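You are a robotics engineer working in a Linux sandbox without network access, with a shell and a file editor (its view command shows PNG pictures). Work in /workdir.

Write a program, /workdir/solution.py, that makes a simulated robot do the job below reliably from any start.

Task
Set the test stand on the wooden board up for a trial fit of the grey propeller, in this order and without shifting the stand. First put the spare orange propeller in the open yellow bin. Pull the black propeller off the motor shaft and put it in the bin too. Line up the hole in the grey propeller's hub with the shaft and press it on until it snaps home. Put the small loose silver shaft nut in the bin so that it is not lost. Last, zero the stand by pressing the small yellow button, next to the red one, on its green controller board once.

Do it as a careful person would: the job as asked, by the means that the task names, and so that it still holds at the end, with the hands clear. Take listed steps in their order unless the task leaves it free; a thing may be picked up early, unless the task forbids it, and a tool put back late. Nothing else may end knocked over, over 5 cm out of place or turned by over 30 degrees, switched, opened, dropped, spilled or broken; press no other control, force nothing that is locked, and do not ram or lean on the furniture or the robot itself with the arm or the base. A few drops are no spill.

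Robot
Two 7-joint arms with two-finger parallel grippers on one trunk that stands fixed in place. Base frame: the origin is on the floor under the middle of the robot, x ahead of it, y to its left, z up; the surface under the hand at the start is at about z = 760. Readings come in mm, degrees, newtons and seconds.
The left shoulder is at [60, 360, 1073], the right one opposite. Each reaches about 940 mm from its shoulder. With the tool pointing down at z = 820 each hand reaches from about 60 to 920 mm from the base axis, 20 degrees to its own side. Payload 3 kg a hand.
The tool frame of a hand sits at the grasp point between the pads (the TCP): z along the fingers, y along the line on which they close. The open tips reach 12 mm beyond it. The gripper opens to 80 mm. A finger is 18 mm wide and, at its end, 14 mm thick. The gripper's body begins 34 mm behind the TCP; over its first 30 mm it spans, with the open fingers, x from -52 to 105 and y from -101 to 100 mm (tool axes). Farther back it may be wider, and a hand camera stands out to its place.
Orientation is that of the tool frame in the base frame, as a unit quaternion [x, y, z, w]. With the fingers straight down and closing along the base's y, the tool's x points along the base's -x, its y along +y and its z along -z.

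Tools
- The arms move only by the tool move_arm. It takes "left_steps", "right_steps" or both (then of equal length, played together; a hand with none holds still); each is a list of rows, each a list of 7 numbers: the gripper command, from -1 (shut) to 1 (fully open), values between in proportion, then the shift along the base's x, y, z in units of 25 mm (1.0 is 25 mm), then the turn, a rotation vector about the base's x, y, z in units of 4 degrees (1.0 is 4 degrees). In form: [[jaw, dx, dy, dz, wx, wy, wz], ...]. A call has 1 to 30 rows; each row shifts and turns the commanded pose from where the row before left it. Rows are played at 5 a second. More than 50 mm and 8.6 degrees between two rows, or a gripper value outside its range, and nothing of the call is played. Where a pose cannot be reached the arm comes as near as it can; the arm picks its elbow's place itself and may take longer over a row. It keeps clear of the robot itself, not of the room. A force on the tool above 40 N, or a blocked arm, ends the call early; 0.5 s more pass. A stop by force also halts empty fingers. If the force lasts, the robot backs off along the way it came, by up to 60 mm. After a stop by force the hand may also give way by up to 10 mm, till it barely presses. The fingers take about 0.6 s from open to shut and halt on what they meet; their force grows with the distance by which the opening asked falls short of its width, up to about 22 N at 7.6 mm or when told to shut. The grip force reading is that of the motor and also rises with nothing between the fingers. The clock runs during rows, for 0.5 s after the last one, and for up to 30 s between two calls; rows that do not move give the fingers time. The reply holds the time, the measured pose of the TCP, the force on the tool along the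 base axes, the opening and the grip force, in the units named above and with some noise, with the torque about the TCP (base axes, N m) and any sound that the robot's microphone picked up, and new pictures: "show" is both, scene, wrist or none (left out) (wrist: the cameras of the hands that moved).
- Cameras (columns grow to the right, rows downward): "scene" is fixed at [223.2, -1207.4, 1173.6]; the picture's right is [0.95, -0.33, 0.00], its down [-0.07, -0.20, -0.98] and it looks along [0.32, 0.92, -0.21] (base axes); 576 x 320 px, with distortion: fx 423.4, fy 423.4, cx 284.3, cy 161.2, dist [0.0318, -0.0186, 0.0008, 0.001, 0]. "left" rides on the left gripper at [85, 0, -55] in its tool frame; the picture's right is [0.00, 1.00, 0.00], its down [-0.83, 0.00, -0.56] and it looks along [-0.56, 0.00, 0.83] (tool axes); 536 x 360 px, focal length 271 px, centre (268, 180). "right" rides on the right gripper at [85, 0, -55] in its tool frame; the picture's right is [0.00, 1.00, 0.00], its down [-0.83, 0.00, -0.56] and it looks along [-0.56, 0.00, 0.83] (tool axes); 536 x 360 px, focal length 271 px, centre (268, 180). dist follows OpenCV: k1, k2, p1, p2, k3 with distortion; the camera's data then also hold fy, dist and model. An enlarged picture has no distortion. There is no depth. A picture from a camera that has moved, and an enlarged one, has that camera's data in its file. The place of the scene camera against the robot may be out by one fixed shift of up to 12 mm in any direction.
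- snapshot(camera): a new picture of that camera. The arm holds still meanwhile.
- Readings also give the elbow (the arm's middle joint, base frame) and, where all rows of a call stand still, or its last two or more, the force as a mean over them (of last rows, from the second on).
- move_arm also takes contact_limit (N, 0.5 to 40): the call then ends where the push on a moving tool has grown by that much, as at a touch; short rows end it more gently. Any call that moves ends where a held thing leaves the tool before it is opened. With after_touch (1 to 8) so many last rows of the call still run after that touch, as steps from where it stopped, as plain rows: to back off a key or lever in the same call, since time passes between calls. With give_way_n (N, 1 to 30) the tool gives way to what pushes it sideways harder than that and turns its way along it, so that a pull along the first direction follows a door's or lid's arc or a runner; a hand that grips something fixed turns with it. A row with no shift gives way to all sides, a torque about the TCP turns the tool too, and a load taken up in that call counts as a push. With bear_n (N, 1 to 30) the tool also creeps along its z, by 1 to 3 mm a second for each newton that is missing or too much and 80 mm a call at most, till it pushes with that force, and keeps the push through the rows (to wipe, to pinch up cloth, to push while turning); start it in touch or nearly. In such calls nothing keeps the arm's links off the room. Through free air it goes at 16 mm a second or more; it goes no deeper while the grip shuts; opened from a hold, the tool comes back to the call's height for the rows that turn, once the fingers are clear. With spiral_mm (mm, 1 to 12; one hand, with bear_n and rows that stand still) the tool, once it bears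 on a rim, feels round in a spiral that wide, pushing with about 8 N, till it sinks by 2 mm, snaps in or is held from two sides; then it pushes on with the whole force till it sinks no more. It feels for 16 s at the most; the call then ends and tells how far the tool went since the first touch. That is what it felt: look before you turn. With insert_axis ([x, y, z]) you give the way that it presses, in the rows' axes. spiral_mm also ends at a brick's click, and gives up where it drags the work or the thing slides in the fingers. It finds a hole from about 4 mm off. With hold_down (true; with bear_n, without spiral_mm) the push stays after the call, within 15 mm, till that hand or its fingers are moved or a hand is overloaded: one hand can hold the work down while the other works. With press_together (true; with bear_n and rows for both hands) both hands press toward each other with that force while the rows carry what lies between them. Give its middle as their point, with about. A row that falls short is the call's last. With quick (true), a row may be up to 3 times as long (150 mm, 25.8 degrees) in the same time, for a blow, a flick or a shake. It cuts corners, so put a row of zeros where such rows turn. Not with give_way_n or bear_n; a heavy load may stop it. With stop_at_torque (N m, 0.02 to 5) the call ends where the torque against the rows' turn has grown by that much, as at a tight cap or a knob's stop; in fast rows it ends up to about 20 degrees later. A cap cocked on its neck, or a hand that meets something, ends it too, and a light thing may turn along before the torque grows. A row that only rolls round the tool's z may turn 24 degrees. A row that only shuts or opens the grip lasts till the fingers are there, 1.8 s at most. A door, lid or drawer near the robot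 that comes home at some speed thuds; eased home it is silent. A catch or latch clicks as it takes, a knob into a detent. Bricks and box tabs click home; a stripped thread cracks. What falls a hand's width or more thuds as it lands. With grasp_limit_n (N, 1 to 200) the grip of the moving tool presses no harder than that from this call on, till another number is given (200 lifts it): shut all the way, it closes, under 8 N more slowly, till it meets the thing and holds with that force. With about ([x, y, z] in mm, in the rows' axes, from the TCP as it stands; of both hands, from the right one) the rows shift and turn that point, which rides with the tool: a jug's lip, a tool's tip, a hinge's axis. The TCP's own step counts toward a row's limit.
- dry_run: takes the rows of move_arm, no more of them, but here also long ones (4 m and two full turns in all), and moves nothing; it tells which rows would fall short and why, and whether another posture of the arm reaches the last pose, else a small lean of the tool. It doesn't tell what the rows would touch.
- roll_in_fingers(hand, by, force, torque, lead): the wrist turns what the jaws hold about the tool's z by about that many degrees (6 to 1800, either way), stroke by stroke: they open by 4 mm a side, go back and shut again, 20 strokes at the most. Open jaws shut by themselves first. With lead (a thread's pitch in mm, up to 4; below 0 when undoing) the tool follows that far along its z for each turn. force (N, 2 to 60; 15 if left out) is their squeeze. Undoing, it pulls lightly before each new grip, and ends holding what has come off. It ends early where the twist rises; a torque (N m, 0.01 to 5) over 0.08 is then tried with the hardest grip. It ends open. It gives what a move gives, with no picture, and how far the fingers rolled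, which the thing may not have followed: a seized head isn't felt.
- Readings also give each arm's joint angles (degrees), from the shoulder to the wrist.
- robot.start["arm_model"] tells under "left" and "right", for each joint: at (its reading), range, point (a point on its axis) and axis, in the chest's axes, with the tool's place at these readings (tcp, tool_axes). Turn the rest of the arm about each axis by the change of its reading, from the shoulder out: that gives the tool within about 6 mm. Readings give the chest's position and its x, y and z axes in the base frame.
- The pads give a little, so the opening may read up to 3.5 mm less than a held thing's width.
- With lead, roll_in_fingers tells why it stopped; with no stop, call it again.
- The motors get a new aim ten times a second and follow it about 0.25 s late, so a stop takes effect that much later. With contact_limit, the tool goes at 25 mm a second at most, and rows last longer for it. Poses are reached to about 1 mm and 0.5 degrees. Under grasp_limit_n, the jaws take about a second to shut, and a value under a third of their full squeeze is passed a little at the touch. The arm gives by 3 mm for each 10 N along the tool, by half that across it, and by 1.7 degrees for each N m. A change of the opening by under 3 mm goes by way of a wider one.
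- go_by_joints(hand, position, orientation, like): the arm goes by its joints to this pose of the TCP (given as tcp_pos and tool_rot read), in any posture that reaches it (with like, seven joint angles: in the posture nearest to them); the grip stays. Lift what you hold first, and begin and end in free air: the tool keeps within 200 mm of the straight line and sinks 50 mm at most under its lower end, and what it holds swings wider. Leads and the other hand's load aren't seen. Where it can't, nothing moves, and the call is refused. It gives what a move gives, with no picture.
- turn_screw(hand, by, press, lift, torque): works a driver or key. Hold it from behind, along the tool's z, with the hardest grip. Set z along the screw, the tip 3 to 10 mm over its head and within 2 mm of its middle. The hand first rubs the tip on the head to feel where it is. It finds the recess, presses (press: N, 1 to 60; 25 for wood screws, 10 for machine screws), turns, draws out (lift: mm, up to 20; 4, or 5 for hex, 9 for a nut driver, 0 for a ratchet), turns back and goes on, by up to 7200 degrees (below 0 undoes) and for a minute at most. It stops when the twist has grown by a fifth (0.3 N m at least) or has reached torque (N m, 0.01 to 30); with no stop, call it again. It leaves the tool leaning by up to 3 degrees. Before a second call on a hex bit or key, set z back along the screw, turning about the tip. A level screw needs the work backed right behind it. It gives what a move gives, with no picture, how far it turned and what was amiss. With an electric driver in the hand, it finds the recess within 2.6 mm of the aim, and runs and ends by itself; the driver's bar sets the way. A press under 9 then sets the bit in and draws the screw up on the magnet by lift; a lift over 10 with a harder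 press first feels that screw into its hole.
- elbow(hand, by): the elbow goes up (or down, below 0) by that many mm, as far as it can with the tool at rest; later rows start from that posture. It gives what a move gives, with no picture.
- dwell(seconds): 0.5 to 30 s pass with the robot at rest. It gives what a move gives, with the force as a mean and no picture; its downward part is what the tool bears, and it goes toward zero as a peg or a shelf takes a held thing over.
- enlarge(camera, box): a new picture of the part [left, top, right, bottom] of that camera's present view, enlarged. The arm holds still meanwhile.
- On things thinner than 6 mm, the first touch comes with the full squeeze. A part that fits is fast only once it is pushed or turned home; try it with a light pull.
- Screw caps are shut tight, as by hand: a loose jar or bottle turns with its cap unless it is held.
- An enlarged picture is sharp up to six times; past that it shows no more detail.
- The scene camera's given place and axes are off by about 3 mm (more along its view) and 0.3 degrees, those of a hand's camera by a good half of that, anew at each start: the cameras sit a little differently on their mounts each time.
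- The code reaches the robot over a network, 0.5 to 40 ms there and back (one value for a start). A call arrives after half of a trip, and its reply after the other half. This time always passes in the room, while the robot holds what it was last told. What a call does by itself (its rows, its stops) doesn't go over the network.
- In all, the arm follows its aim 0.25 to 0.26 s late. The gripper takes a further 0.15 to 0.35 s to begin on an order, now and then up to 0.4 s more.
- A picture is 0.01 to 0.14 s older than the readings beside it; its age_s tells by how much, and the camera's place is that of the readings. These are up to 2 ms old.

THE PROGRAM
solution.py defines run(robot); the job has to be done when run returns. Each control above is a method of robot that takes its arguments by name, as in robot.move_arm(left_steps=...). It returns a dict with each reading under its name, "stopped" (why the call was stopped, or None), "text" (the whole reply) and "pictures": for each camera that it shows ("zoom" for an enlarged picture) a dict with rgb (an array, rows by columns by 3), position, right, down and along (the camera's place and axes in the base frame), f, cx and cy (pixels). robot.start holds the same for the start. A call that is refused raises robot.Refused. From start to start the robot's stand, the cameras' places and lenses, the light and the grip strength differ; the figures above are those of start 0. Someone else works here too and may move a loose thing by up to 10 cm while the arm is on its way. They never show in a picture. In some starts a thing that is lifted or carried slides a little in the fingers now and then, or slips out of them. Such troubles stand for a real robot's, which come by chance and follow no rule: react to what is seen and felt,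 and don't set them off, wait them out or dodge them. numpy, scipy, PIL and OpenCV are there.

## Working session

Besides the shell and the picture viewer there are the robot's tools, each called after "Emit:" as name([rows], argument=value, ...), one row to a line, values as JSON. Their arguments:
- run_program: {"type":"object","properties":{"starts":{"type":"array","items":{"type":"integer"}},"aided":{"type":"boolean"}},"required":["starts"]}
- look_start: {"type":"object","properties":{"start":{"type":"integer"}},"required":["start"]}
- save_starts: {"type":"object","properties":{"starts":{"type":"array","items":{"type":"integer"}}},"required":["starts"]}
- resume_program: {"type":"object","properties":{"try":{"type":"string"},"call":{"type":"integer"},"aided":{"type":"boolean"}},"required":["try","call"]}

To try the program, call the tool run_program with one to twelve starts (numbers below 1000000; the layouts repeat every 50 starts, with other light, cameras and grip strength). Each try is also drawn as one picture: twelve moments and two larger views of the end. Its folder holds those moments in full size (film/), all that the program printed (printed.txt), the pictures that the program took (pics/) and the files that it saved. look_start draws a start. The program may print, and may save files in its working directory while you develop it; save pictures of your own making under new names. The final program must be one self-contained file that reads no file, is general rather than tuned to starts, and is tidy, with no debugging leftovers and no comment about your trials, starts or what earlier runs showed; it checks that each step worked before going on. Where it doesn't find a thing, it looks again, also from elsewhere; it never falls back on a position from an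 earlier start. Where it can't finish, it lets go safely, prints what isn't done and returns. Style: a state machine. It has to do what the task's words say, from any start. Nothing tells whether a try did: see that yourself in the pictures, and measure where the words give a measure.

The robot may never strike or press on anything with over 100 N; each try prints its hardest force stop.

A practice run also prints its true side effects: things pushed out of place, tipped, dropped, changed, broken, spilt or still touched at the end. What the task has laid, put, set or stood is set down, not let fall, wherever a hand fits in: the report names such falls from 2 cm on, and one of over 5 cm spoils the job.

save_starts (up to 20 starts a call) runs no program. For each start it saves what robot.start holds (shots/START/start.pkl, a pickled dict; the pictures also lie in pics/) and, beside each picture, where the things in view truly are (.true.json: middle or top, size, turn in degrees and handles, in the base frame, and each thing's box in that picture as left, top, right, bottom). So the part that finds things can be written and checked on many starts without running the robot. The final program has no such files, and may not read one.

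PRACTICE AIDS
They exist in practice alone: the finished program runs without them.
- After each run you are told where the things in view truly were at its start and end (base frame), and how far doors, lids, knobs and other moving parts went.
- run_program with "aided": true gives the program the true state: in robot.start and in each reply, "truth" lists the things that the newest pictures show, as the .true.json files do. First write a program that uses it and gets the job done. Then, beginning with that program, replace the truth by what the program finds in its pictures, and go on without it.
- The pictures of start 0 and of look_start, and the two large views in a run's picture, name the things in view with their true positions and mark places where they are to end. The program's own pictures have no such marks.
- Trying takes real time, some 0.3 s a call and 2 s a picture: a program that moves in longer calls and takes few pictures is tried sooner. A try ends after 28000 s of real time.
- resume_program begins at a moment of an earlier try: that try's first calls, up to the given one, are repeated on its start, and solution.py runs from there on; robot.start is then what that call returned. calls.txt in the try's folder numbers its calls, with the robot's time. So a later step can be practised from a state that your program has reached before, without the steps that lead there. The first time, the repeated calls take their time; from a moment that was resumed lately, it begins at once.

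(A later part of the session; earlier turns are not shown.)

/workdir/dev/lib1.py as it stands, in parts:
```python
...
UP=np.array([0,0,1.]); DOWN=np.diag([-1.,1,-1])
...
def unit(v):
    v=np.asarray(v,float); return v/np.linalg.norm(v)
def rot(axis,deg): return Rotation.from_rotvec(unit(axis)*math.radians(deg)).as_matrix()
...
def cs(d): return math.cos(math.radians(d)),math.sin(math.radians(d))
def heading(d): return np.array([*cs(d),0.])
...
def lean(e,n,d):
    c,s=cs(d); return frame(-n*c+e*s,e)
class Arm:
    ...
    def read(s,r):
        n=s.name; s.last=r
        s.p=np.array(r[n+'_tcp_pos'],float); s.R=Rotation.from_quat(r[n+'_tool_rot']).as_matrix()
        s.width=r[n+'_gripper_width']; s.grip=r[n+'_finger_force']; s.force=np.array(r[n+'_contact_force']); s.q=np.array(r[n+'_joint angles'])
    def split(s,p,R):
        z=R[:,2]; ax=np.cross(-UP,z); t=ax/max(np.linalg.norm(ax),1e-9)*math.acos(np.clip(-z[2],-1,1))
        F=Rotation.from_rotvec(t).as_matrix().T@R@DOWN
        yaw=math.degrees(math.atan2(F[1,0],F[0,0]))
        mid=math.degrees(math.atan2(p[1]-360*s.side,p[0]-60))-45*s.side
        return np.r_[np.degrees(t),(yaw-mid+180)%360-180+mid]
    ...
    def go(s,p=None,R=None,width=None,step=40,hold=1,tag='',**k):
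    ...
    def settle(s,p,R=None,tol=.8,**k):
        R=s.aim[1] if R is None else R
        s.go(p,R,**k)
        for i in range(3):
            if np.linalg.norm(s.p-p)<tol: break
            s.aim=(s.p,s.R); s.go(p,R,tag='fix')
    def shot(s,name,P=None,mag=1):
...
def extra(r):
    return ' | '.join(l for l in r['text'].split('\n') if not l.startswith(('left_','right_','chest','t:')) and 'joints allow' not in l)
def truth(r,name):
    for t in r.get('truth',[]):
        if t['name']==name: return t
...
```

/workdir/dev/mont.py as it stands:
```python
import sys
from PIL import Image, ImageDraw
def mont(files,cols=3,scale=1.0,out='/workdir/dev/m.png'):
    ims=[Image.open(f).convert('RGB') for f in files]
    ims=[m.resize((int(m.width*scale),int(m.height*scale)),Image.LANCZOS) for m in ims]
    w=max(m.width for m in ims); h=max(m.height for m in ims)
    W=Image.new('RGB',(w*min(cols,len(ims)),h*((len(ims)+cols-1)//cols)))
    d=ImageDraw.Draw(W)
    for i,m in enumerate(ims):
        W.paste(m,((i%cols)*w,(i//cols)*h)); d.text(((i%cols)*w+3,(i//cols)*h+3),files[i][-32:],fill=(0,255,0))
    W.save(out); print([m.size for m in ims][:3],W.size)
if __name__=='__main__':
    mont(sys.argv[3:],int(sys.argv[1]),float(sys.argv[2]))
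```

```bash
cd /workdir; cut -c1-330 runs/013_start0/printed.txt | head -150
```

```text
{'stopped': None, 'text': 'left hand would fall short: row 2 (row 2: the arm is stretched; short by 563.0 mm and 0.0 degrees; no clear posture reaches the last pose from here)', 'left hand would fall short': 'row 2 (row 2: the arm is stretched; short by 563.0 mm and 0.0 degrees; no clear posture reaches the last pose from here)'
{'stopped': None, 'text': 'every row is in reach', 'every row is in reach': '', 'truth': [{'name': 'orange propeller', 'centre': [550.0, -270.0, 765.0], 'size': [178.0, 21.0, 10.0], 'yaw': -90.0, 'tilt': 0, 'foot_top_z': [760.0, 770.0]}, {'name': 'parts bin', 'centre': [550.0, 180.0, 822.0], 'size': [150.0, 235.0, 125.0], 'yaw':
1  left [ 621.6  105.7 1133.6] err [0. 0. 0.] 0.0 F [0.2 0.5 0. ] w 80.2 0.0 J [20 10  5 96 -1 74 25]  
4  left [ 480.  380. 1080.] err [ 0.1 -1.4  0.1] 0.0 F [ 1.1 -0.5 -0.2] w 80.2 0.1 J [  7 -23  -9 141  -4  62   1]  
8  right [ 550.  -269.8  996.2] err [0.5 2.5 0.5] 0.4 F [ 0.7 -0.5  0.7] w 32.1 0.1 J [ 14   4   8 126 -36  69 -49]  
10  right [ 550.  -269.8  786.2] err [ 1.6 -0.1 -1. ] 0.3 F [ 0.  -0.9 -0.2] w 32.1 0.0 J [ 14  30   4 125 -49  50 -31]  
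11 fix right [ 550.  -269.8  786.2] err [-1.1  0.6  0.2] 0.3 F [ 0.3  0.4 -0.3] w 32.1 0.1 J [ 14  29   5 125 -48  50 -32]  
12 fix right [ 550.  -269.8  786.2] err [0.  0.4 0.2] 0.4 F [-0.7 -0.5  0.2] w 32.1 0.0 J [ 14  29   5 125 -48  50 -32]  
14  right [ 550.  -269.8  768.2] err [-0.9  0.4  6.9] 0.4 F [-0.5  0.5 -0.6] w 32.1 0.0 J [ 14  31   4 125 -49  49 -31] stopped in row 8 (right hand): the force on the tool changed by as much as was asked; the commanded pose now lies on the row's line, as far along as the tool got stopped in row 8 (right hand): the force on the 
15  right [ 550.  -269.8  776.1] err [0.2 0.2 0. ] 0.1 F [ 1.3  0.  -0.6] w 32.1 0.1 J [ 14  31   4 125 -49  49 -31]  
17  right [ 550.  -269.8  776.1] err [-0.2 -0.2 -0.1] 0.1 F [ 0.2  1.  -0.2] w 13.3 21.8 J [ 14  31   4 125 -49  49 -31]  
19  right [ 550.  -269.8  866.2] err [ 1.2 -0.8  0.9] 0.1 F [0.  0.2 0.1] w 13.3 22.1 J [ 13  18   6 128 -43  56 -39]  
20  right [ 551.2 -270.6  920. ] err [ 0.8 -2.2 -0.4] 0.1 F [-0.3 -0.3  0. ] w 13.3 22.1 J [ 12  12   7 128 -40  61 -44]  
26  right [ 554.3 -125.5  927.9] err [-0.4 -2.5 -0.6] 0.2 F [ 0.1 -0.5  0.2] w 13.3 22.1 J [ -2  13  16 132  78  50 -15]  
27  right [ 554.3 -125.5  867.9] err [ 2.3 -2.5 -1. ] 0.3 F [ 0.2 -0.3 -0.9] w 13.3 21.8 J [ -1  22  16 130  81  47 -23]  
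28 fix right [ 554.3 -125.5  867.9] err [-2.  -0.3 -0.3] 0.4 F [-1.1 -0.2  0.6] w 13.3 21.5 J [ -1  21  16 130  81  47 -23]  
29 fix right [ 554.3 -125.5  867.9] err [-0.5  0.3  0.7] 0.4 F [-0.1 -1.   0.7] w 13.3 22.4 J [ -1  21  16 130  81  47 -22]  
30 fix right [ 554.3 -125.5  867.9] err [-0.4 -0.   0.6] 0.3 F [-0.6 -0.1  1.2] w 13.3 21.9 J [ -1  21  16 130  82  46 -23]  
33  left [ 548.6  -29.6 1012. ] err [-0.9  1.1 -0. ] 0.2 F [ 0.   0.1 -0.1] w 35.2 0.2 J [ 28  14   0 117  66  55 -52]  
34  left [538.1 -39.1 897.9] err [-3.   3.4 -0.2] 0.2 F [-0.4  0.2 -1.6] w 35.2 0.1 J [ 28  25   3 118  75  48 -65]  
{'name': 'orange propeller', 'centre': [560.0, -120.0, 861.0], 'size': [178.0, 21.0, 10.0], 'yaw': 132.0, 'tilt': 45, 'foot_top_z': [850.0, 872.0]}
36  left [511.8 -62.7 862.5] err [-1.2  0.4 -0.5] 0.2 F [-1.2 -1.2  0. ] w 35.2 0.0 J [ 31  28   4 118  81  45 -69]  
37 fix left [511.8 -62.7 862.5] err [ 0.6 -0.1 -0. ] 0.4 F [-0.3  0.8  0.2] w 35.2 0.2 J [ 32  28   4 117  80  45 -68]  
39  left [511.8 -62.7 862.5] err [ 0.6 -0.3  0.2] 0.6 F [-0.1  0.2  0.5] w 3.1 22.0 J [ 32  28   4 117  80  45 -68]  
40 giver right [ 554.3 -125.5  867.9] err [-0.7  0.2 -0.1] 0.4 F [-0.5  0.9  0.3] w 13.6 21.8 J [ -1  21  16 130  81  46 -23]  
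42  right [ 554.3 -125.5  867.9] err [-0.8  0.1 -0.2] 0.2 F [-0.3 -0.9  0.2] w 31.6 0.1 J [ -1  21  16 130  82  46 -23]  
44  right [ 527.2 -149.1  903.1] err [-0.3  0.2 -1.4] 0.2 F [0.3 0.4 0. ] w 31.6 0.0 J [ -3  12  15 137  80  50 -21]  
{'name': 'orange propeller', 'centre': [560.0, -120.0, 860.0], 'size': [178.0, 21.0, 10.0], 'yaw': 132.0, 'tilt': 27, 'foot_top_z': [851.0, 870.0]}
45  right [ 527.2 -149.1 1000. ] err [-2.4  1.6  0.4] 0.3 F [ 0.6  0.1 -0.4] w 31.6 0.2 J [ -3  -2  15 139  73  56  -7]  
48  right [ 480. -380. 1080.] err [-0.2  0.6 -0.2] 0.3 F [ 1.2 -0.2  0.2] w 31.6 0.0 J [-16 -23  12 141   6  62  -7]  
49  left [ 512.4  -63.  1010. ] err [ 3.2 -1.   1.7] 0.3 F [-0.2 -0.7  0.2] w 1.5 21.7 J [ 31  12   3 119  68  50 -50]  
54  left [ 613.3  203.1 1010. ] err [-0.8  0.5 -0.8] 0.4 F [0.  0.2 0.2] w 1.5 22.2 J [  21    8   -5  118    1   54 -144]  
{'name': 'orange propeller', 'centre': [552.0, 182.0, 972.0], 'size': [178.0, 21.0, 10.0], 'yaw': 19.0, 'tilt': 74, 'foot_top_z': [922.0, 1023.0]}
56  left [613.3 203.1 881. ] err [0.7 0.1 1.5] 0.4 F [0.1 1.2 0.6] w 1.5 22.4 J [  23   20   -7  122    4   38 -146]  
57 fix left [613.3 203.1 881. ] err [-0.4  0.4  0.3] 0.3 F [-0.4  0.8  0.5] w 1.5 22.2 J [  22   20   -7  122    4   38 -147]  
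60  left [613.3 203.1 856. ] err [-1.3  0.3 -1. ] 0.3 F [ 0.   0.3 -0.6] w 1.5 22.0 J [  22   23   -6  122    4   35 -147]  
{'name': 'orange propeller', 'centre': [551.0, 182.0, 819.0], 'size': [178.0, 21.0, 10.0], 'yaw': 19.0, 'tilt': 74, 'foot_top_z': [769.0, 869.0]}
62  left [613.3 203.1 856. ] err [-1.3  0.3 -1. ] 0.3 F [-0.4  0.1 -0.5] w 14.6 0.1 J [  22   23   -6  122    4   35 -147]  
63  left [613.3 203.1 976. ] err [-2.2  1.  -1.2] 0.3 F [-0.2  0.4 -0.3] w 14.6 0.0 J [  21   11   -6  120    2   50 -146]  
{'name': 'orange propeller', 'centre': [567.0, 157.0, 769.0], 'size': [178.0, 21.0, 10.0], 'yaw': 15.0, 'tilt': 175, 'foot_top_z': [761.0, 776.0]} {'name': 'parts bin', 'centre': [550.0, 180.0, 822.0], 'size': [150.0, 235.0, 125.0], 'yaw': -90.0, 'tilt': 0, 'foot_top_z': [760.0, 885.0], 'handles': [[436.0, 180.0, 825.0]]}
64  left [ 613.3  203.1 1000. ] err [-2.4 -0.1 -0.8] 0.3 F [-0.1 -0.7 -0.6] w 14.6 0.1 J [  21    9   -6  118    1   53 -145]  
70  left [ 480.  380. 1080.] err [-0.2  0.1  0.4] 0.3 F [ 0.5 -0.5  0.1] w 14.6 0.0 J [  6 -23  -8 141  -3  62   0]  
73  left [ 766.3  -53.6 1024.1] err [ 1.2 -0.3 -3.7] 0.5 F [-0.1 -0.4  0.8] w 32.6 0.1 J [ 21  39   7  82  87  38 -61]  
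75  left [773.5 -60.6 874.1] err [-1. -1. -0.] 0.3 F [ 0.5 -0.4  1.2] w 32.6 0.0 J [ 19  56  10  75  94  36 -74]  
76  left [802.3 -88.4 874.1] err [ 1.3 -1.2  0.1] 0.2 F [ 0.8 -0.4 -0.7] w 32.6 0.2 J [ 23  64   7  60  88  36 -64]  
77 fix left [802.3 -88.4 874.1] err [0.9 0.5 0.2] 0.3 F [0.3 0.2 0.1] w 32.6 0.0 J [ 23  64   8  60  88  36 -64]  
78 fix left [802.3 -88.4 874.1] err [-1.2  0.4  0.5] 0.5 F [ 0.6 -0.1  0. ] w 32.6 0.0 J [ 23  64   8  61  88  37 -65]  
79 fix left [802.3 -88.4 874.1] err [ 0.5 -0.1 -0.3] 0.3 F [0.1 1.  0.1] w 32.6 0.0 J [ 23  64   7  60  88  36 -64]  
81  left [802.3 -88.4 874.1] err [-0.3 -0.9  0.3] 0.4 F [-2.9 -0.9  2.5] w 13.5 21.7 J [ 23  64   7  60  88  36 -64]  
84  left [780.7 -67.5 874.1] err [-0.3 -0.1 -1.1] 0.4 F [-0.3 -0.5  0.3] w 13.5 22.0 J [ 20  58  10  71  92  36 -71]  heard: pop
85  left [759.1 -46.7 934.1] err [2.2 1.7 0.1] 0.4 F [ 0.2 -0.5  0.6] w 13.5 22.3 J [ 19  46   8  83  93  38 -71]  
86  left [761.3 -45.  920. ] err [2.2 1.7 0.2] 0.3 F [ 0.4 -0.2  0.3] w 13.5 21.3 J [ 19  47   8  82  94  38 -72]  
88  left [ 554.3 -114.5  927.9] err [-1.5  0.2 -0.5] 0.3 F [-0.2 -0.3 -0.6] w 13.5 21.9 J [ 26  28  15 111  88  32  -5]  
90  left [ 554.3 -114.5  867.9] err [-1.5  1.  -0.4] 0.2 F [0.4 0.2 0.2] w 13.5 22.6 J [ 26  35  15 109  93  31 -13]  
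91 fix left [ 554.3 -114.5  867.9] err [ 0.6 -1.  -0. ] 0.2 F [-0.1 -1.3 -0.2] w 13.5 22.2 J [ 26  35  15 108  92  31 -13]  
92 fix left [ 554.3 -114.5  867.9] err [ 0.1  0.8 -0.1] 0.3 F [ 0.7 -0.3 -0.9] w 13.5 22.5 J [ 26  35  15 108  93  31 -13]  
92 fix left [ 554.3 -114.5  867.9] err [ 0.5 -0.5 -0.1] 0.6 F [0.5 0.1 0.9] w 13.5 22.1 J [ 26  35  15 108  93  30 -13]  
95  right [ 536.2 -224.2 1012. ] err [0.3 1.1 0.1] 0.5 F [ 0.  -0.3  0.3] w 35.6 0.0 J [ -4   3   4 130  53  72 -65]  
96  right [ 525.7 -214.7  897.9] err [-1.   2.8  0.9] 0.3 F [-0.1 -0.3 -0.5] w 35.6 0.0 J [ -3  14   6 132  59  62 -76]  
{'name': 'black propeller', 'centre': [561.0, -120.0, 860.0], 'size': [159.0, 154.0, 9.0], 'yaw': -98.0, 'tilt': 45, 'foot_top_z': [778.0, 942.0]}
98  right [ 499.4 -191.   862.5] err [-1.9  2.7  0.4] 0.3 F [ 0.4 -0.1 -0.7] w 35.6 0.0 J [ -1  16   8 136  64  57 -81]  
99 fix right [ 499.4 -191.   862.5] err [ 0.2 -0.1 -0.4] 0.5 F [ 0.5 -0.7 -1.5] w 35.6 0.1 J [ -1  16   8 136  63  56 -81]  
101  right [ 499.4 -191.   862.5] err [ 0.2 -0.2 -0.4] 0.2 F [0.8 0.7 0.6] w 3.5 21.6 J [ -1  17   8 136  63  57 -81]  
102 giver left [ 554.3 -114.5  867.9] err [ 0.5 -0.5 -0. ] 0.8 F [-0.9  0.1 -0.2] w 13.5 21.9 J [ 26  35  15 108  93  30 -14]  
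104  left [ 554.3 -114.5  867.9] err [ 0.6 -0.5  0.1] 0.3 F [-0.5 -0.1  0.1] w 32.5 0.0 J [ 26  35  15 108  93  31 -13]  
106  left [528.6 -91.3 903.4] err [ 0.4 -1.7  0.6] 0.3 F [0.2 0.1 0.3] w 32.5 0.0 J [ 25  26  16 117  94  32 -13]  
{'name': 'black propeller', 'centre': [561.0, -120.0, 859.0], 'size': [159.0, 154.0, 9.0], 'yaw': -110.0, 'tilt': 63, 'foot_top_z': [759.0, 960.0]}
107  left [ 528.6  -91.3 1000. ] err [ 0.4 -1.9  0.8] 0.4 F [ 0.1 -0.2  0.2] w 32.5 0.1 J [ 25  15  16 119  83  33   3]  
110  left [ 480.  380. 1080.] err [ 0.2 -0.7 -0.2] 0.4 F [-0.5  0.   0.5] w 32.5 0.0 J [  1 -23  -4 141  -2  61  -2]  
112  right [ 499.6 -191.2 1010. ] err [ 1.1 -0.9 -3.5] 0.5 F [-0.1 -0.1 -0.6] w 1.3 21.8 J [ -2  -2   7 137  56  68 -65]  
114  right [ 473.1  145.8 1010. ] err [-0.3 -3.5  0.5] 0.4 F [-0.5  0.4 -1. ] w 1.2 21.9 J [ 30  22  23  99 -10  60  33]  
{'name': 'black propeller', 'centre': [548.0, 176.0, 965.0], 'size': [159.0, 154.0, 9.0], 'yaw': 171.0, 'tilt': 107, 'foot_top_z': [868.0, 1063.0]}
116  right [473.1 145.8 881. ] err [ 1.4 -1.9  0.2] 0.3 F [-0.1 -0.6 -0.6] w 1.3 21.8 J [ 33  33  20 103 -15  46  36]  
117 fix right [473.1 145.8 881. ] err [-0.1 -0.5  0.1] 0.4 F [0.2 0.3 0.4] w 1.3 21.6 J [ 33  33  20 103 -15  46  36]  
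120  right [473.1 145.8 856. ] err [-0.5 -0.9 -0.4] 0.4 F [-0.2  0.1  0.9] w 1.3 22.0 J [ 32  36  20 104 -17  44  38]  
{'name': 'black propeller', 'centre': [548.0, 178.0, 811.0], 'size': [159.0, 154.0, 9.0], 'yaw': 173.0, 'tilt': 106, 'foot_top_z': [713.0, 909.0]}
122  right [473.1 145.8 856. ] err [-0.3 -0.7 -1.4] 0.5 F [0.  0.1 0. ] w 14.4 0.0 J [ 32  36  20 103 -17  44  38]  
123  right [473.1 145.8 976. ] err [-1.7  3.3  0.6] 0.5 F [-0.9  0.6  0.4] w 14.4 0.1 J [ 30  26  24 100 -12  57  35]  
{'name': 'black propeller', 'centre': [541.0, 182.0, 769.0], 'size': [159.0, 154.0, 9.0], 'yaw': 158.0, 'tilt': 180, 'foot_top_z': [764.0, 773.0]} {'name': 'parts bin', 'centre': [550.0, 180.0, 822.0], 'size': [150.0, 235.0, 125.0], 'yaw': -90.0, 'tilt': 0, 'foot_top_z': [760.0, 885.0], 'handles': [[436.0, 180.0, 825.0]]}
124  right [ 473.1  145.8 1000. ] err [-0.4  2.   1. ] 0.5 F [-0.2  1.  -0.6] w 14.4 0.0 J [ 30  24  24  98 -11  60  34]  
127  right [ 480. -380. 1080.] err [ 2.3 -3.  -0.1] 0.4 F [-0.2  0.3 -0.6] w 14.4 0.0 J [  0 -22  -3 140  -1  62  -2]  
130  left [580.2 -50.  995.7] err [-2.   2.1 -4. ] 0.3 F [ 0.5 -0.6  0.3] w 32.5 0.1 J [ 24  48  15  59   9 103  36]  
132  left [580.2 -50.  785.7] err [ 1.8  2.9 -0.1] 0.3 F [-0.5 -0.2 -0.1] w 32.5 0.1 J [25 63 13 62  7 85 31]  
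133 fix left [580.2 -50.  785.7] err [ 0.2 -0.2  0.3] 0.4 F [ 0.1  0.8 -0.3] w 32.5 0.1 J [25 63 13 62  7 85 31]  
136  left [580.2 -50.  767.7] err [ 0.2 -2.   7.6] 0.3 F [ 0.6  0.3 -0.5] w 32.5 0.3 J [25 65 13 61  7 85 31] stopped in row 7 (left hand): the force on the tool changed by as much as was asked; the commanded pose now lies on the row's line, as far along as the tool got stopped in row 7 (left hand): the force on the tool changed
136  left [580.2 -50.  776.3] err [-0.4 -0.9  0.3] 0.2 F [0.5 0.1 0. ] w 32.5 0.1 J [25 64 13 62  7 84 31]  
137 fix left [580.2 -50.  776.3] err [-0.1  0.7 -0.1] 0.1 F [ 0.1  0.2 -0.5] w 32.5 0.1 J [25 64 13 62  7 84 31]  
139  left [580.2 -50.  776.3] err [ 0.1  0.8 -0.6] 0.4 F [0.4 0.4 0.1] w 13.6 21.5 J [25 65 13 61  7 85 31]  
141  left [580.2 -50.  865.7] err [-0.7  1.2  0.5] 0.4 F [ 0.1 -0.4 -0.1] w 13.6 22.2 J [24 55 14 64  8 91 33]  
145  left [759.1 -46.7 954.1] err [-0.   0.7 -0.3] 0.4 F [-0.1 -0.4  0.3] w 13.6 22.5 J [-14  61  58  88  43  12 -54]  
146  left [773.5 -60.6 874.1] err [-0.8  0.5  1. ] 0.4 F [ 0.4 -0.7 -0.8] w 13.6 21.5 J [ -9  72  56  79  41  12 -58]  
147  left [790.  -76.6 874.1] err [ 0.6 -0.6  1.6] 0.4 F [ 0.7  0.1 -0.4] w 13.6 21.8 J [ -4  73  53  71  39  16 -53]  
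148 fix left [790.  -76.6 874.1] err [-0.3 -0.1 -0.9] 0.3 F [ 0.2 -0.4  0.1] w 13.6 21.5 J [ -4  74  54  71  39  16 -54]  
149 fix left [790.  -76.6 874.1] err [-0.   0.8  0.1] 0.4 F [ 0.1 -0.6  0. ] w 13.6 22.1 J [ -5  74  54  71  39  15 -55]  
the left tool went since the first touch: [10.6, -11.4, 0.4] | heard: snap | stopped in row 5 (left hand): it sank and bears again, or is held from two sides; the commanded pose is now the measured one -1.5225086178283798
157  left [803.  -89.8 874.3] err [0. 0. 0.] 0.0 F [-0.1  0.3  0.9] w 32.4 0.1 J [  0  76  51  64  37  18 -51]  
159  left [774.2 -62.  874.3] err [ 0.3 -0.2  0.8] 0.1 F [-1.3 -0.6  1.2] w 32.4 0.0 J [ -9  73  57  78  40  12 -58]  
{'name': 'grey propeller', 'centre': [810.0, -97.0, 874.0], 'size': [203.0, 19.0, 9.0], 'yaw': 46.0, 'tilt': 90, 'foot_top_z': [797.0, 952.0]}
160  left [760.1 -48.3 995.1] err [ 0.8  0.1 -0.8] 0.0 F [-0.7 -0.5  1.5] w 32.4 0.1 J [-15  57  58  89  42  14 -49]  
161  left [ 760.1  -48.3 1000. ] err [ 0.1 -0.2 -0.9] 0.1 F [-0.1  0.2 -0.7] w 32.4 0.0 J [-15  56  58  89  42  14 -49]  
164  left [ 480.  380. 1080.] err [ 1.9 -3.7  0.7] 0.6 F [-0.2  0.  -1.2] w 32.4 0.1 J [-43 -28  37 140  19  64 -18]  
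167  right [ 643. -170.  965.] err [ 2.3 -3.7  2. ] 0.6 F [-0.3  0.2 -0.2] w 30.4 0.1 J [ 11  18   8 110  -3  52  20]  
169  right [ 643. -170.  783.] err [ 0.3 -5.5  0.7] 0.6 F [ 0.4  0.  -0.1] w 30.4 0.0 J [ 12  37   5 112  -6  32  22]  
170 fix right [ 643. -170.  783.] err [-0.1  1.1 -1.4] 0.3 F [-0.5 -0.1 -0.9] w 30.4 0.2 J [ 13  37   5 112  -6  31  22]  
170 fix right [ 643. -170.  783.] err [ 0.5 -0.1  0.9] 0.5 F [-0.1 -0.3  0.4] w 30.4 0.1 J [ 12  37   5 112  -6  31  22]  
171 fix right [ 643. -170.  783.] err [ 0.9  0.8 -0.1] 0.5 F [0.2 0.1 0.8] w 30.4 0.0 J [ 13  37   5 111  -6  32  22]  
174  right [ 643. -170.  765.] err [1.4 3.2 7.5] 0.5 F [ 0.2 -0.4  0.8] w 30.4 0.0 J [ 13  39   5 110  -6  31  22] stopped in row 8 (right hand): the force on the tool changed by as much as was asked; the commanded pose now lies on the row's line, as far along as the tool got stopped in row 8 (right hand): the force on the tool 
174  right [ 643.  -170.   773.5] err [-0.3 -1.2 -0.8] 0.0 F [ 0.7 -1.   0.2] w 30.4 0.0 J [ 13  38   5 111  -6  31  22]  
175 fix right [ 643.  -170.   773.5] err [0.  0.  0.4] 0.0 F [-0.4 -0.4  0.2] w 30.4 0.0 J [ 13  38   5 111  -6  31  22]  
177  right [ 643.  -170.   773.5] err [0.  0.  0.4] 0.0 F [-0.7  0.4  0.2] w 9.1 22.4 J [ 13  38   5 111  -6  31  22]  
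179  right [ 643. -170.  965.] err [ 0.4  2.8 -0.4] 0.0 F [-0.4  0.3  0. ] w 9.1 22.0 J [ 11  18   7 111  -3  52  20]  
189  right [550.  148.5 963.2] err [-0.8  1.5  2.2] 0.4 F [-0.4 -0.8 -0.4] w 9.1 21.9 J [ -15   55   68  104  -44   34 -205]  
190  right [550.  159.1 906.2] err [-2.9  3.2  2.2] 0.4 F [ 0.  -0.2  0.2] w 9.1 22.3 J [ -11   62   64  102  -51   31 -202]  
195  right [550.  212.1 821.4] err [-1.5 -1.1  0.3] 0.4 F [-0.6 -0.2  0.2] w 9.1 22.4 J [   1   71   56   90  -54   27 -202]  
197  right [550. 228. 796.] err [-0.4  0.8  0.8] 0.5 F [ 0.4 -0.5 -0.1] w 9.1 22.2 J [   5   75   54   85  -54   27 -202]  
{'name': 'spinner nut', 'centre': [550.0, 233.0, 789.0], 'size': [10.0, 10.0, 13.0], 'yaw': 180.0, 'tilt': 59, 'foot_top_z': [781.0, 797.0]}
199  right [550. 228. 796.] err [-0.3  0.7  0.9] 0.5 F [ 0.1  0.2 -0.1] w 21.9 0.0 J [   5   75   54   85  -54   27 -202]  
201  right [550.  159.1 906.2] err [-0.7 -0.2  1.8] 0.4 F [0.6 0.7 0.8] w 21.9 0.1 J [ -12   61   64  102  -50   31 -202]  
{'name': 'spinner nut', 'centre': [550.0, 241.0, 769.0], 'size': [10.0, 10.0, 13.0], 'yaw': 180.0, 'tilt': 90, 'foot_top_z': [764.0, 774.0]} {'name': 'parts bin', 'centre': [550.0, 180.0, 822.0], 'size': [150.0, 235.0, 125.0], 'yaw': -90.0, 'tilt': 0, 'foot_top_z': [760.0, 885.0], 'handles': [[436.0, 180.0, 825.0]]}
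203  right [549.3 158.9 988. ] err [-1.8 -2.4  3.3] 0.4 F [-0.5 -0.4  0.1] w 21.9 0.0 J [ -16   56   72  103  -45   38 -203]  
213  right [ 600. -260. 1020.] err [0.3 2.9 0.2] 0.4 F [0.3 0.  0.2] w 0.2 16.1 J [-29   4  40 122  -3  54  14]  
215  right [ 881.6 -266.9  960.9] err [1.9 3.4 0.3] 0.3 F [-0.9 -0.2 -0.4] w 0.2 16.1 J [-23  55  41  73 -19  35 -31]  
218  right [ 911.6 -236.9  808.9] err [-0.4  1.3 -1.7] 0.2 F [ 0.6  0.4 -0.5] w 0.2 16.9 J [-12  77  36  52 -20  32 -35]  
219 fix right [ 911.6 -236.9  808.9] err [ 0.4 -0.1  0.9] 0.4 F [-0.2  1.   0.1] w 0.2 16.7 J [-12  77  36  52 -20  32 -35]  
220 fix right [ 911.6 -236.9  808.9] err [-0.2 -0.2 -0.4] 0.4 F [0.5 0.5 1.4] w 0.2 17.0 J [-12  77  35  52 -20  32 -35]  
221  right [ 911.6 -236.9  803.9] err [-0.1  0.8  0.6] 0.4 F [ 0.3  0.  -0.2] w 0.2 16.6 J [-12  78  35  51 -20  33 -35]  
222  right [ 911.6 -236.9  803.2] err [-0.   0.8  0.2] 0.4 F [-0.2  0.4 -0.5] w 0.2 16.5 J [-12  78  35  51 -20  33 -35]  
223  right [ 911.6 -236.9  802.5] err [-0.   0.6 -0.3] 0.5 F [ 0.  -0.2  0.2] w 0.2 17.0 J [-11  78  35  51 -20  33 -35]  
224  right [ 911.6 -236.9  801.8] err [-0.   0.6  0.4] 0.4 F [-0.9 -0.7 -0.2] w 0.2 16.4 J [-12  78  35  51 -20  33 -35]  
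225  right [ 911.6 -236.9  801.1] err [-0.1  0.7  0.2] 0.4 F [ 1.1  1.2 -0.7] w 0.2 15.9 J [-11  78  35  51 -20  33 -35]  
226  right [ 911.6 -236.9  800.4] err [0.4 1.3 0.1] 0.4 F [-0.6 -0.6  0. ] w 0.2 15.9 J [-11  78  35  50 -20  33 -35]  
228  right [ 911.6 -236.9  799.7] err [-0.   0.5  0.5] 0.5 F [-0.5  0.1  1.2] w 0.2 16.1 J [-11  78  35  50 -20  32 -35]  heard: click, click
229  right [ 911.6 -236.9  815.9] err [-0.6  0.8 -0.3] 0.5 F [-0.4  0.7  0.4] w 0.2 16.1 J [-12  76  35  53 -20  33 -34]  
231  right [ 881.6 -266.9  960.9] err [ 0.7  0.6 -2.6] 0.4 F [-0.7  0.3  0.5] w 0.2 16.6 J [-24  56  41  73 -20  36 -31]  
232  right [ 881.6 -266.9 1000. ] err [ 0.4  1.9 -1.4] 0.4 F [-0.3  0.  -0.5] w 0.2 16.4 J [-24  53  42  72 -18  39 -31]  
234  right [ 480. -380. 1080.] err [-2.   1.4  0.2] 0.4 F [-1.1 -0.9  0.6] w 0.2 16.7 J [-50 -32  43 140  23  66 -21]  
```

View /workdir/runs/013_start0/film.png

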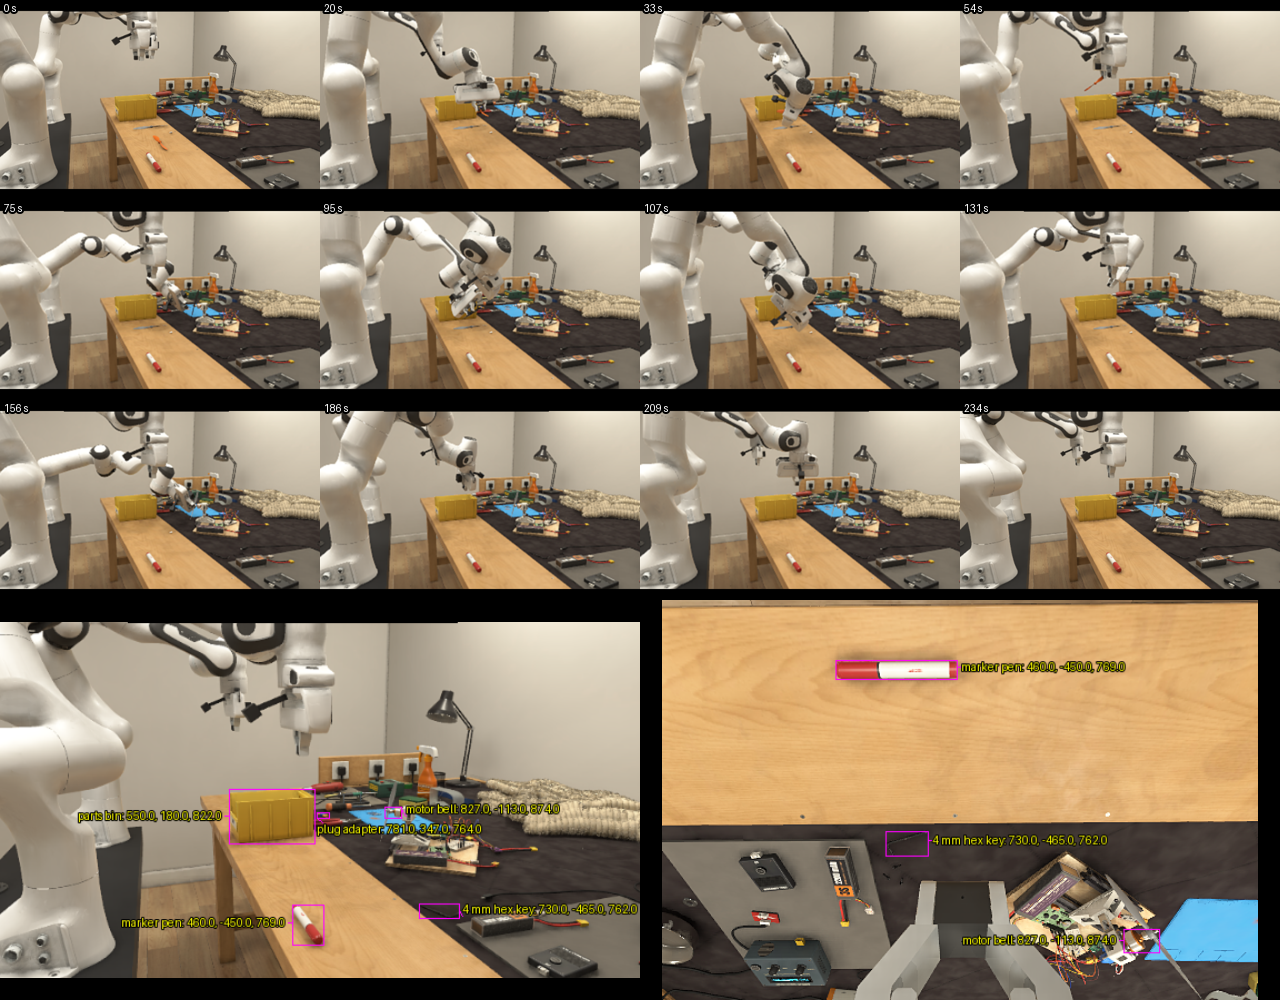

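```bash
cd /workdir/runs/013_start0; python3 ../../dev/mont.py 3 1.0 b0.png b1.png b2.png orange_above.png orange_near.png orange_held.png orange_g0.png orange_t0.png orange_t1.png orange_s1.png orange_t2.png orange_p0.png
```

```text
[(536, 360), (536, 360), (536, 360)] (1728, 1440)
```

View /workdir/dev/m.png

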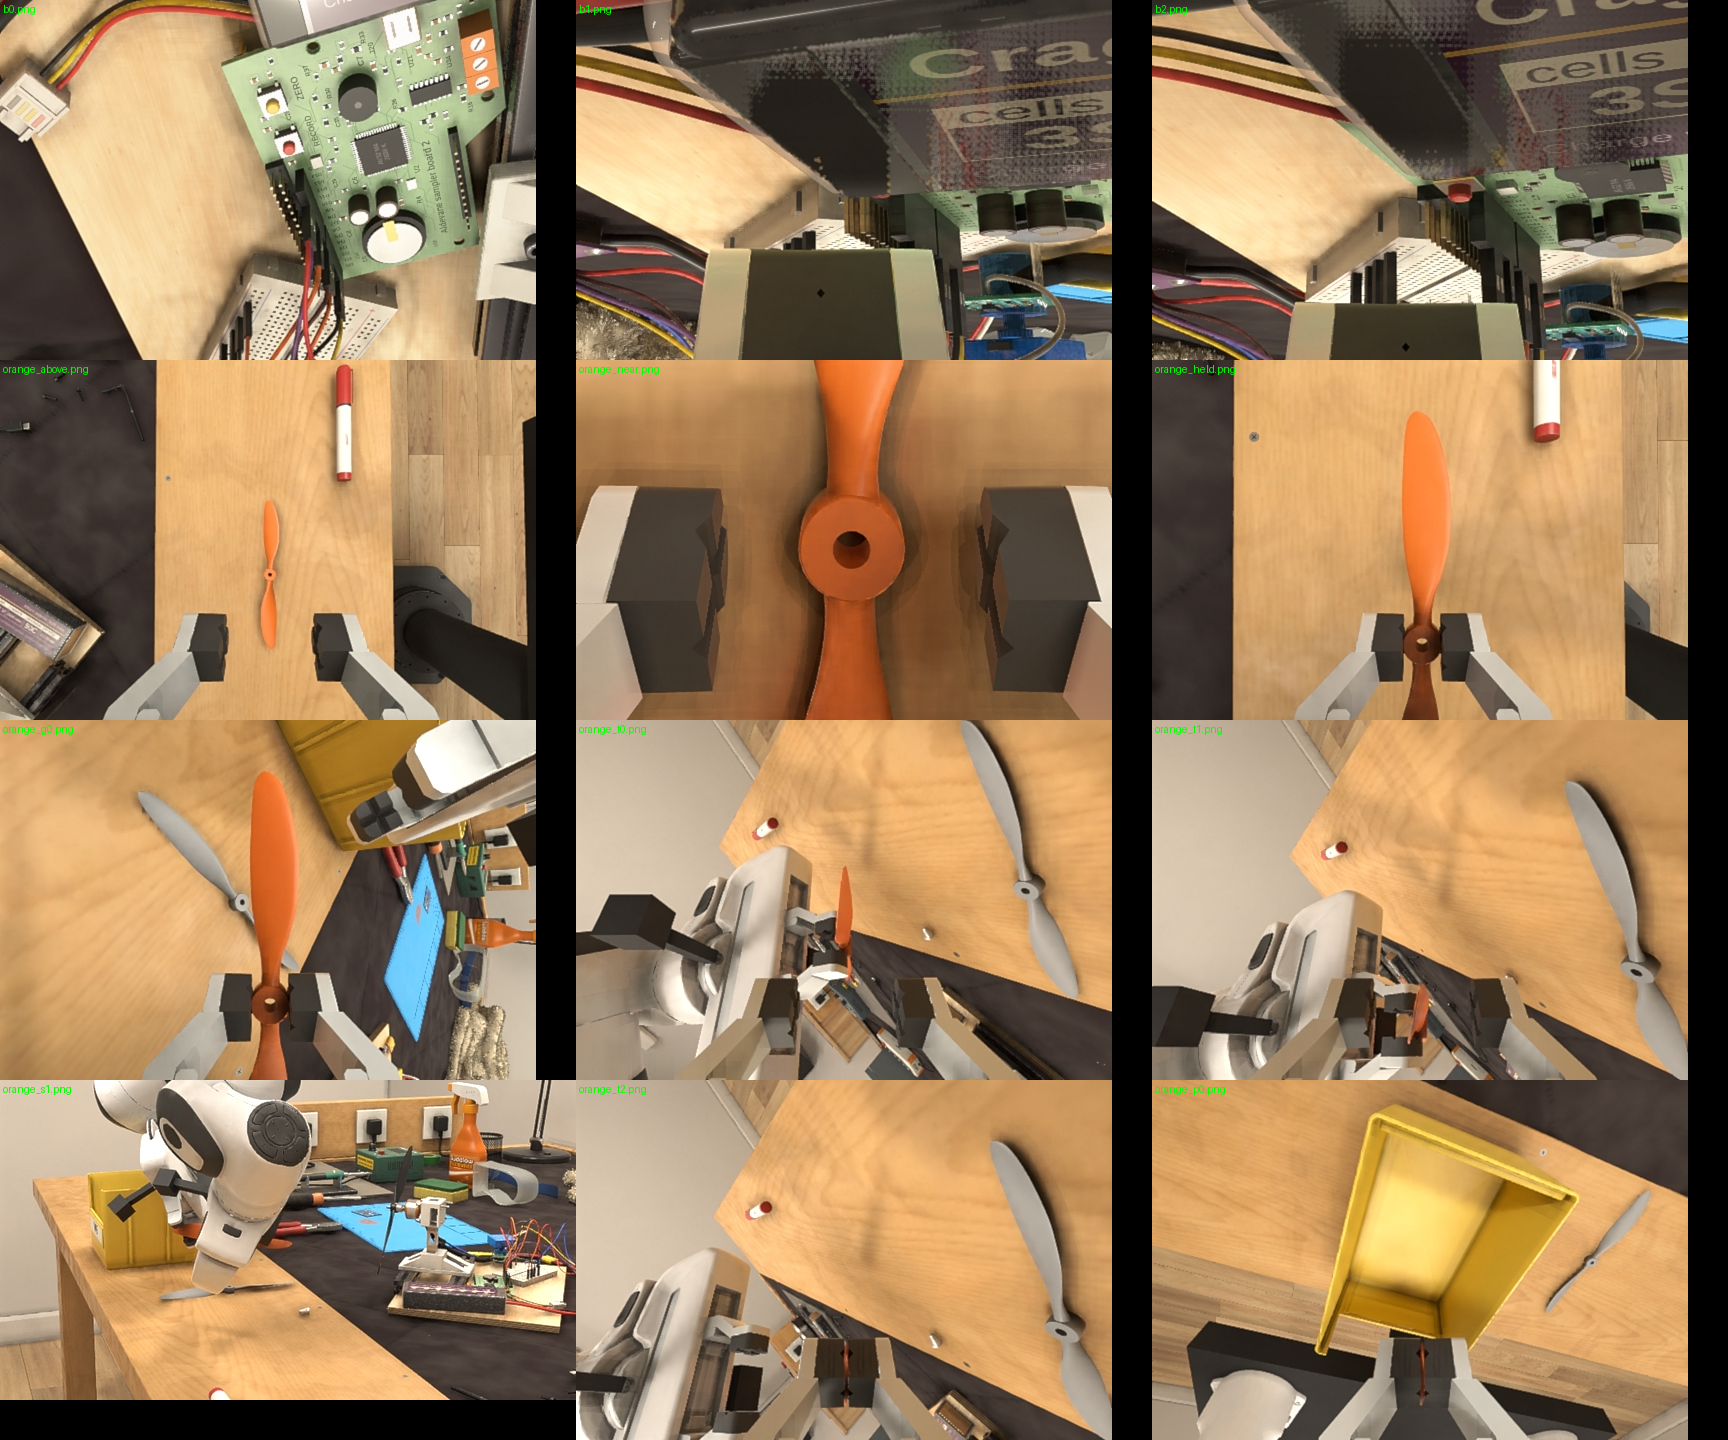

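```bash
cd /workdir; cat > dev/e10.py <<'E'
G=np.array([-6.25,0,9.3])
def park(A):
    A.go([A.aim[0][0],A.aim[0][1],max(A.aim[0][2],1000)],hold=0)
    A.go([480,A.side*380,1080],DOWN,hold=0)
def inhand(A,name,tag,cam=None):
    r=A.shot(name.split()[0]+'_'+tag); t=truth(r,name)
    if t is None:
        r=A.robot.snapshot(camera='scene'); t=truth(r,name)
    print('>>',name,tag,None if t is None else (A.R.T@(np.array(t['centre'])-A.p),t['centre'],t['yaw'],t['tilt'],t['foot_top_z']),'w',A.width,A.grip)
    return t
def pick(A,hub,e,name):
    R=lean(e,UP,35); P=hub-R@G
    A.go(P+[0,0,220],R,width=32)
    t=inhand(A,name,'above')
    if t and np.linalg.norm(np.array(t['centre'])-hub)>3:
        print('>> MOVED',name,hub,t); hub=np.r_[t['centre'][:2],hub[2]]; f=heading(t['yaw']); e=f*np.sign(f@e); R=lean(e,UP,35); P=hub-R@G
    A.settle(P+[0,0,10],R)
    t=inhand(A,name,'near')
    if t and np.linalg.norm(np.array(t['centre'])-hub)>3:
        print('>> MOVED LATE',name,hub,t); A.go(P+[0,0,40]); hub=np.r_[t['centre'][:2],hub[2]]; f=heading(t['yaw']); e=f*np.sign(f@e); R=lean(e,UP,35); P=hub-R@G;  A.go(P+[0,0,40],R); A.settle(P+[0,0,10],R)
    A.go(P-[0,0,8],step=2,contact_limit=3,hold=0)
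    A.settle(np.r_[P[:2],A.p[2]+1])
    A.go(width=0,hold=4)
    A.go(P+[0,0,90],step=20); inhand(A,name,'held')
def hand_over(A,B,H,L,name):
    sg=A.side; Q=rot(UP,sg*48)
    e=Q@np.array([-1.,0,0]); n=Q@unit([0,sg,1]); d=Q@unit([0,sg,-1])
    th=math.degrees(math.asin(86/(L-16)))+2
    Rg=lean(e,n,35); Rt=lean(e,-d,-th)
    A.go([A.p[0],A.p[1],H[2]+60]); A.go(H-Rg@G+[0,0,60],Rg); A.settle(H-Rg@G)
    K=H+e*(L/2-16); Pt=K-Rt@[0,0,5.]
    B.go(Pt-70*d+[0,0,100],Rt,width=36); B.go(Pt-50*d)
    inhand(A,name,'g0')
    B.settle(Pt,step=10)
    B.go(width=0,hold=4)
    A.go(width=32,hold=3); A.go(A.p+50*n,step=15)
    r=A.shot(name.split()[0]+'_g1'); t=truth(r,name); print('>>',name,'g1',t and B.R.T@(np.array(t['centre'])-B.p),B.width,B.grip)
    park(A)
def place(B,bin_,L,name,yaw,off):
    u=heading(yaw); R=lean(-u,UP,0)
    reach=math.sqrt((L-16)**2-86**2)
    P=bin_-u*(reach/2-6)+off; P[2]=760+125-34+4
    B.go([B.p[0],B.p[1],1010]); B.go([P[0],P[1],1010],R)
    inhand(B,name,'p0')
    B.settle(P+[0,0,25],step=20)
    B.go(P,step=3,contact_limit=4)
    inhand(B,name,'p1')
    B.go(width=14,hold=4); B.go(P+[0,0,120])
    inhand(B,name,'p2')
    park(B)
def run(robot):
    Lf,Rt=Arm(robot,'left'),Arm(robot,'right')
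    off=np.array(truth(robot.start,'parts bin')['centre'])-[550,180,822]; off[2]=0
    bin_=off+[550,180,760]; H=off+[560,-120,860]
    park(Lf)
    pick(Rt,off+[550,-270,765],np.array([0,-1.,0]),'orange propeller')
    hand_over(Rt,Lf,H,178,'orange propeller')
    place(Lf,bin_,178,'orange propeller',180+20,np.zeros(3))
    C=off+[811.3,-97.3,874.]; a=heading(136); b=heading(46)*cs(44)[0]+UP*cs(44)[1]
    RS=lean(-b,a,35); P=C+1.5*a-RS@G
    Lf.go(P+50*a+[0,0,150],RS,width=32); Lf.go(P+40*a); Lf.shot('black_near',C,3)
    Lf.settle(P,step=8); Lf.go(width=0,hold=4); Lf.go(P+30*a,step=3); inhand(Lf,'black propeller','held')
    Lf.go(P+60*a+[0,0,60])
    hand_over(Lf,Rt,H,215,'black propeller')
    place(Rt,bin_,215,'black propeller',24,np.zeros(3))
    pick(Lf,off+[580,-50,764.5],np.array([-1.,0,0]),'grey propeller')
    Lf.go(P+60*a+[0,0,80],RS); Lf.go(P+40*a); inhand(Lf,'grey propeller','s0'); Lf.settle(P+17*a,step=8); Lf.shot('grey_s1',C+20*a,4)
    if Lf.width>8:
        r=robot.move_arm(left_steps=[[-1,0,0,0,0,0,0]]*5,bear_n=4,spiral_mm=2,insert_axis=[float(x) for x in -a]); Lf.read(r); Lf.aim=(Lf.p,Lf.R)
        print('>>',extra(r),(Lf.p-P)@a)
    Lf.go(width=32,hold=3); Lf.go(Lf.p+40*a,step=10); r=Lf.shot('grey_s2',C,3); print('>>',truth(r,'grey propeller'))
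    Lf.go(Lf.p+20*a+[0,0,120])
    N=off+[643,-170,765]; A=Lf
    A.go(N+[0,0,200],DOWN,width=30); t=inhand(A,'spinner nut','above')
    if t and np.linalg.norm(np.array(t['centre'])-N)>3: print('>> MOVED nut',t); N=np.array(t['centre'])
    N=N+[-3,0,0]
    A.settle(N+[0,0,18]); inhand(A,'spinner nut','near'); A.go(N,step=2,contact_limit=3,hold=0); A.settle(np.r_[N[:2],A.p[2]+1]); A.go(width=0,hold=4)
    A.go(N+[0,0,200]); inhand(A,'spinner nut','held'); R=lean(np.array([0,1.,0]),UP,35); Pn=bin_+[0,52,36]
    A.go(Pn-R[:,2]*150+[0,0,40],R); A.settle(Pn-R[:,2]*130); A.go(Pn-R[:,2]*30,step=15,contact_limit=5); A.go(Pn,step=4,contact_limit=3); inhand(A,'spinner nut','p1')
    A.go(width=22,hold=3); A.go(Pn-R[:,2]*130,step=15); inhand(A,'spinner nut','p2')
    A.go(A.p+[0,0,80]); park(A); A=Rt
    Bt=off+[910,-233,786]; f=heading(40); l=heading(130); R=lean(-f,UP,-32)
    Pb=Bt-2.5*f-4*l-R@[9,0,12]
    A.go([600,-260,1020],DOWN,width=0); A.go(Pb+[-30,-30,160],R); A.shot('b0',Bt,4); A.settle(Pb+[0,0,6],step=20)
    rows=[[-1,0,0,-1/25,0,0,0]]*12+[[-1,0,0,5/25,0,0,0]]*2
    r=robot.move_arm(right_steps=rows,contact_limit=3,after_touch=2); A.read(r); A.aim=(A.p,A.R); print('>> press',A.p-Pb,extra(r))
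    A.go(Pb+[-30,-30,160]); A.shot('b2',Bt,4); park(A)
E
cat dev/lib1.py dev/e10.py > solution.py
```

```text
(no output)
```

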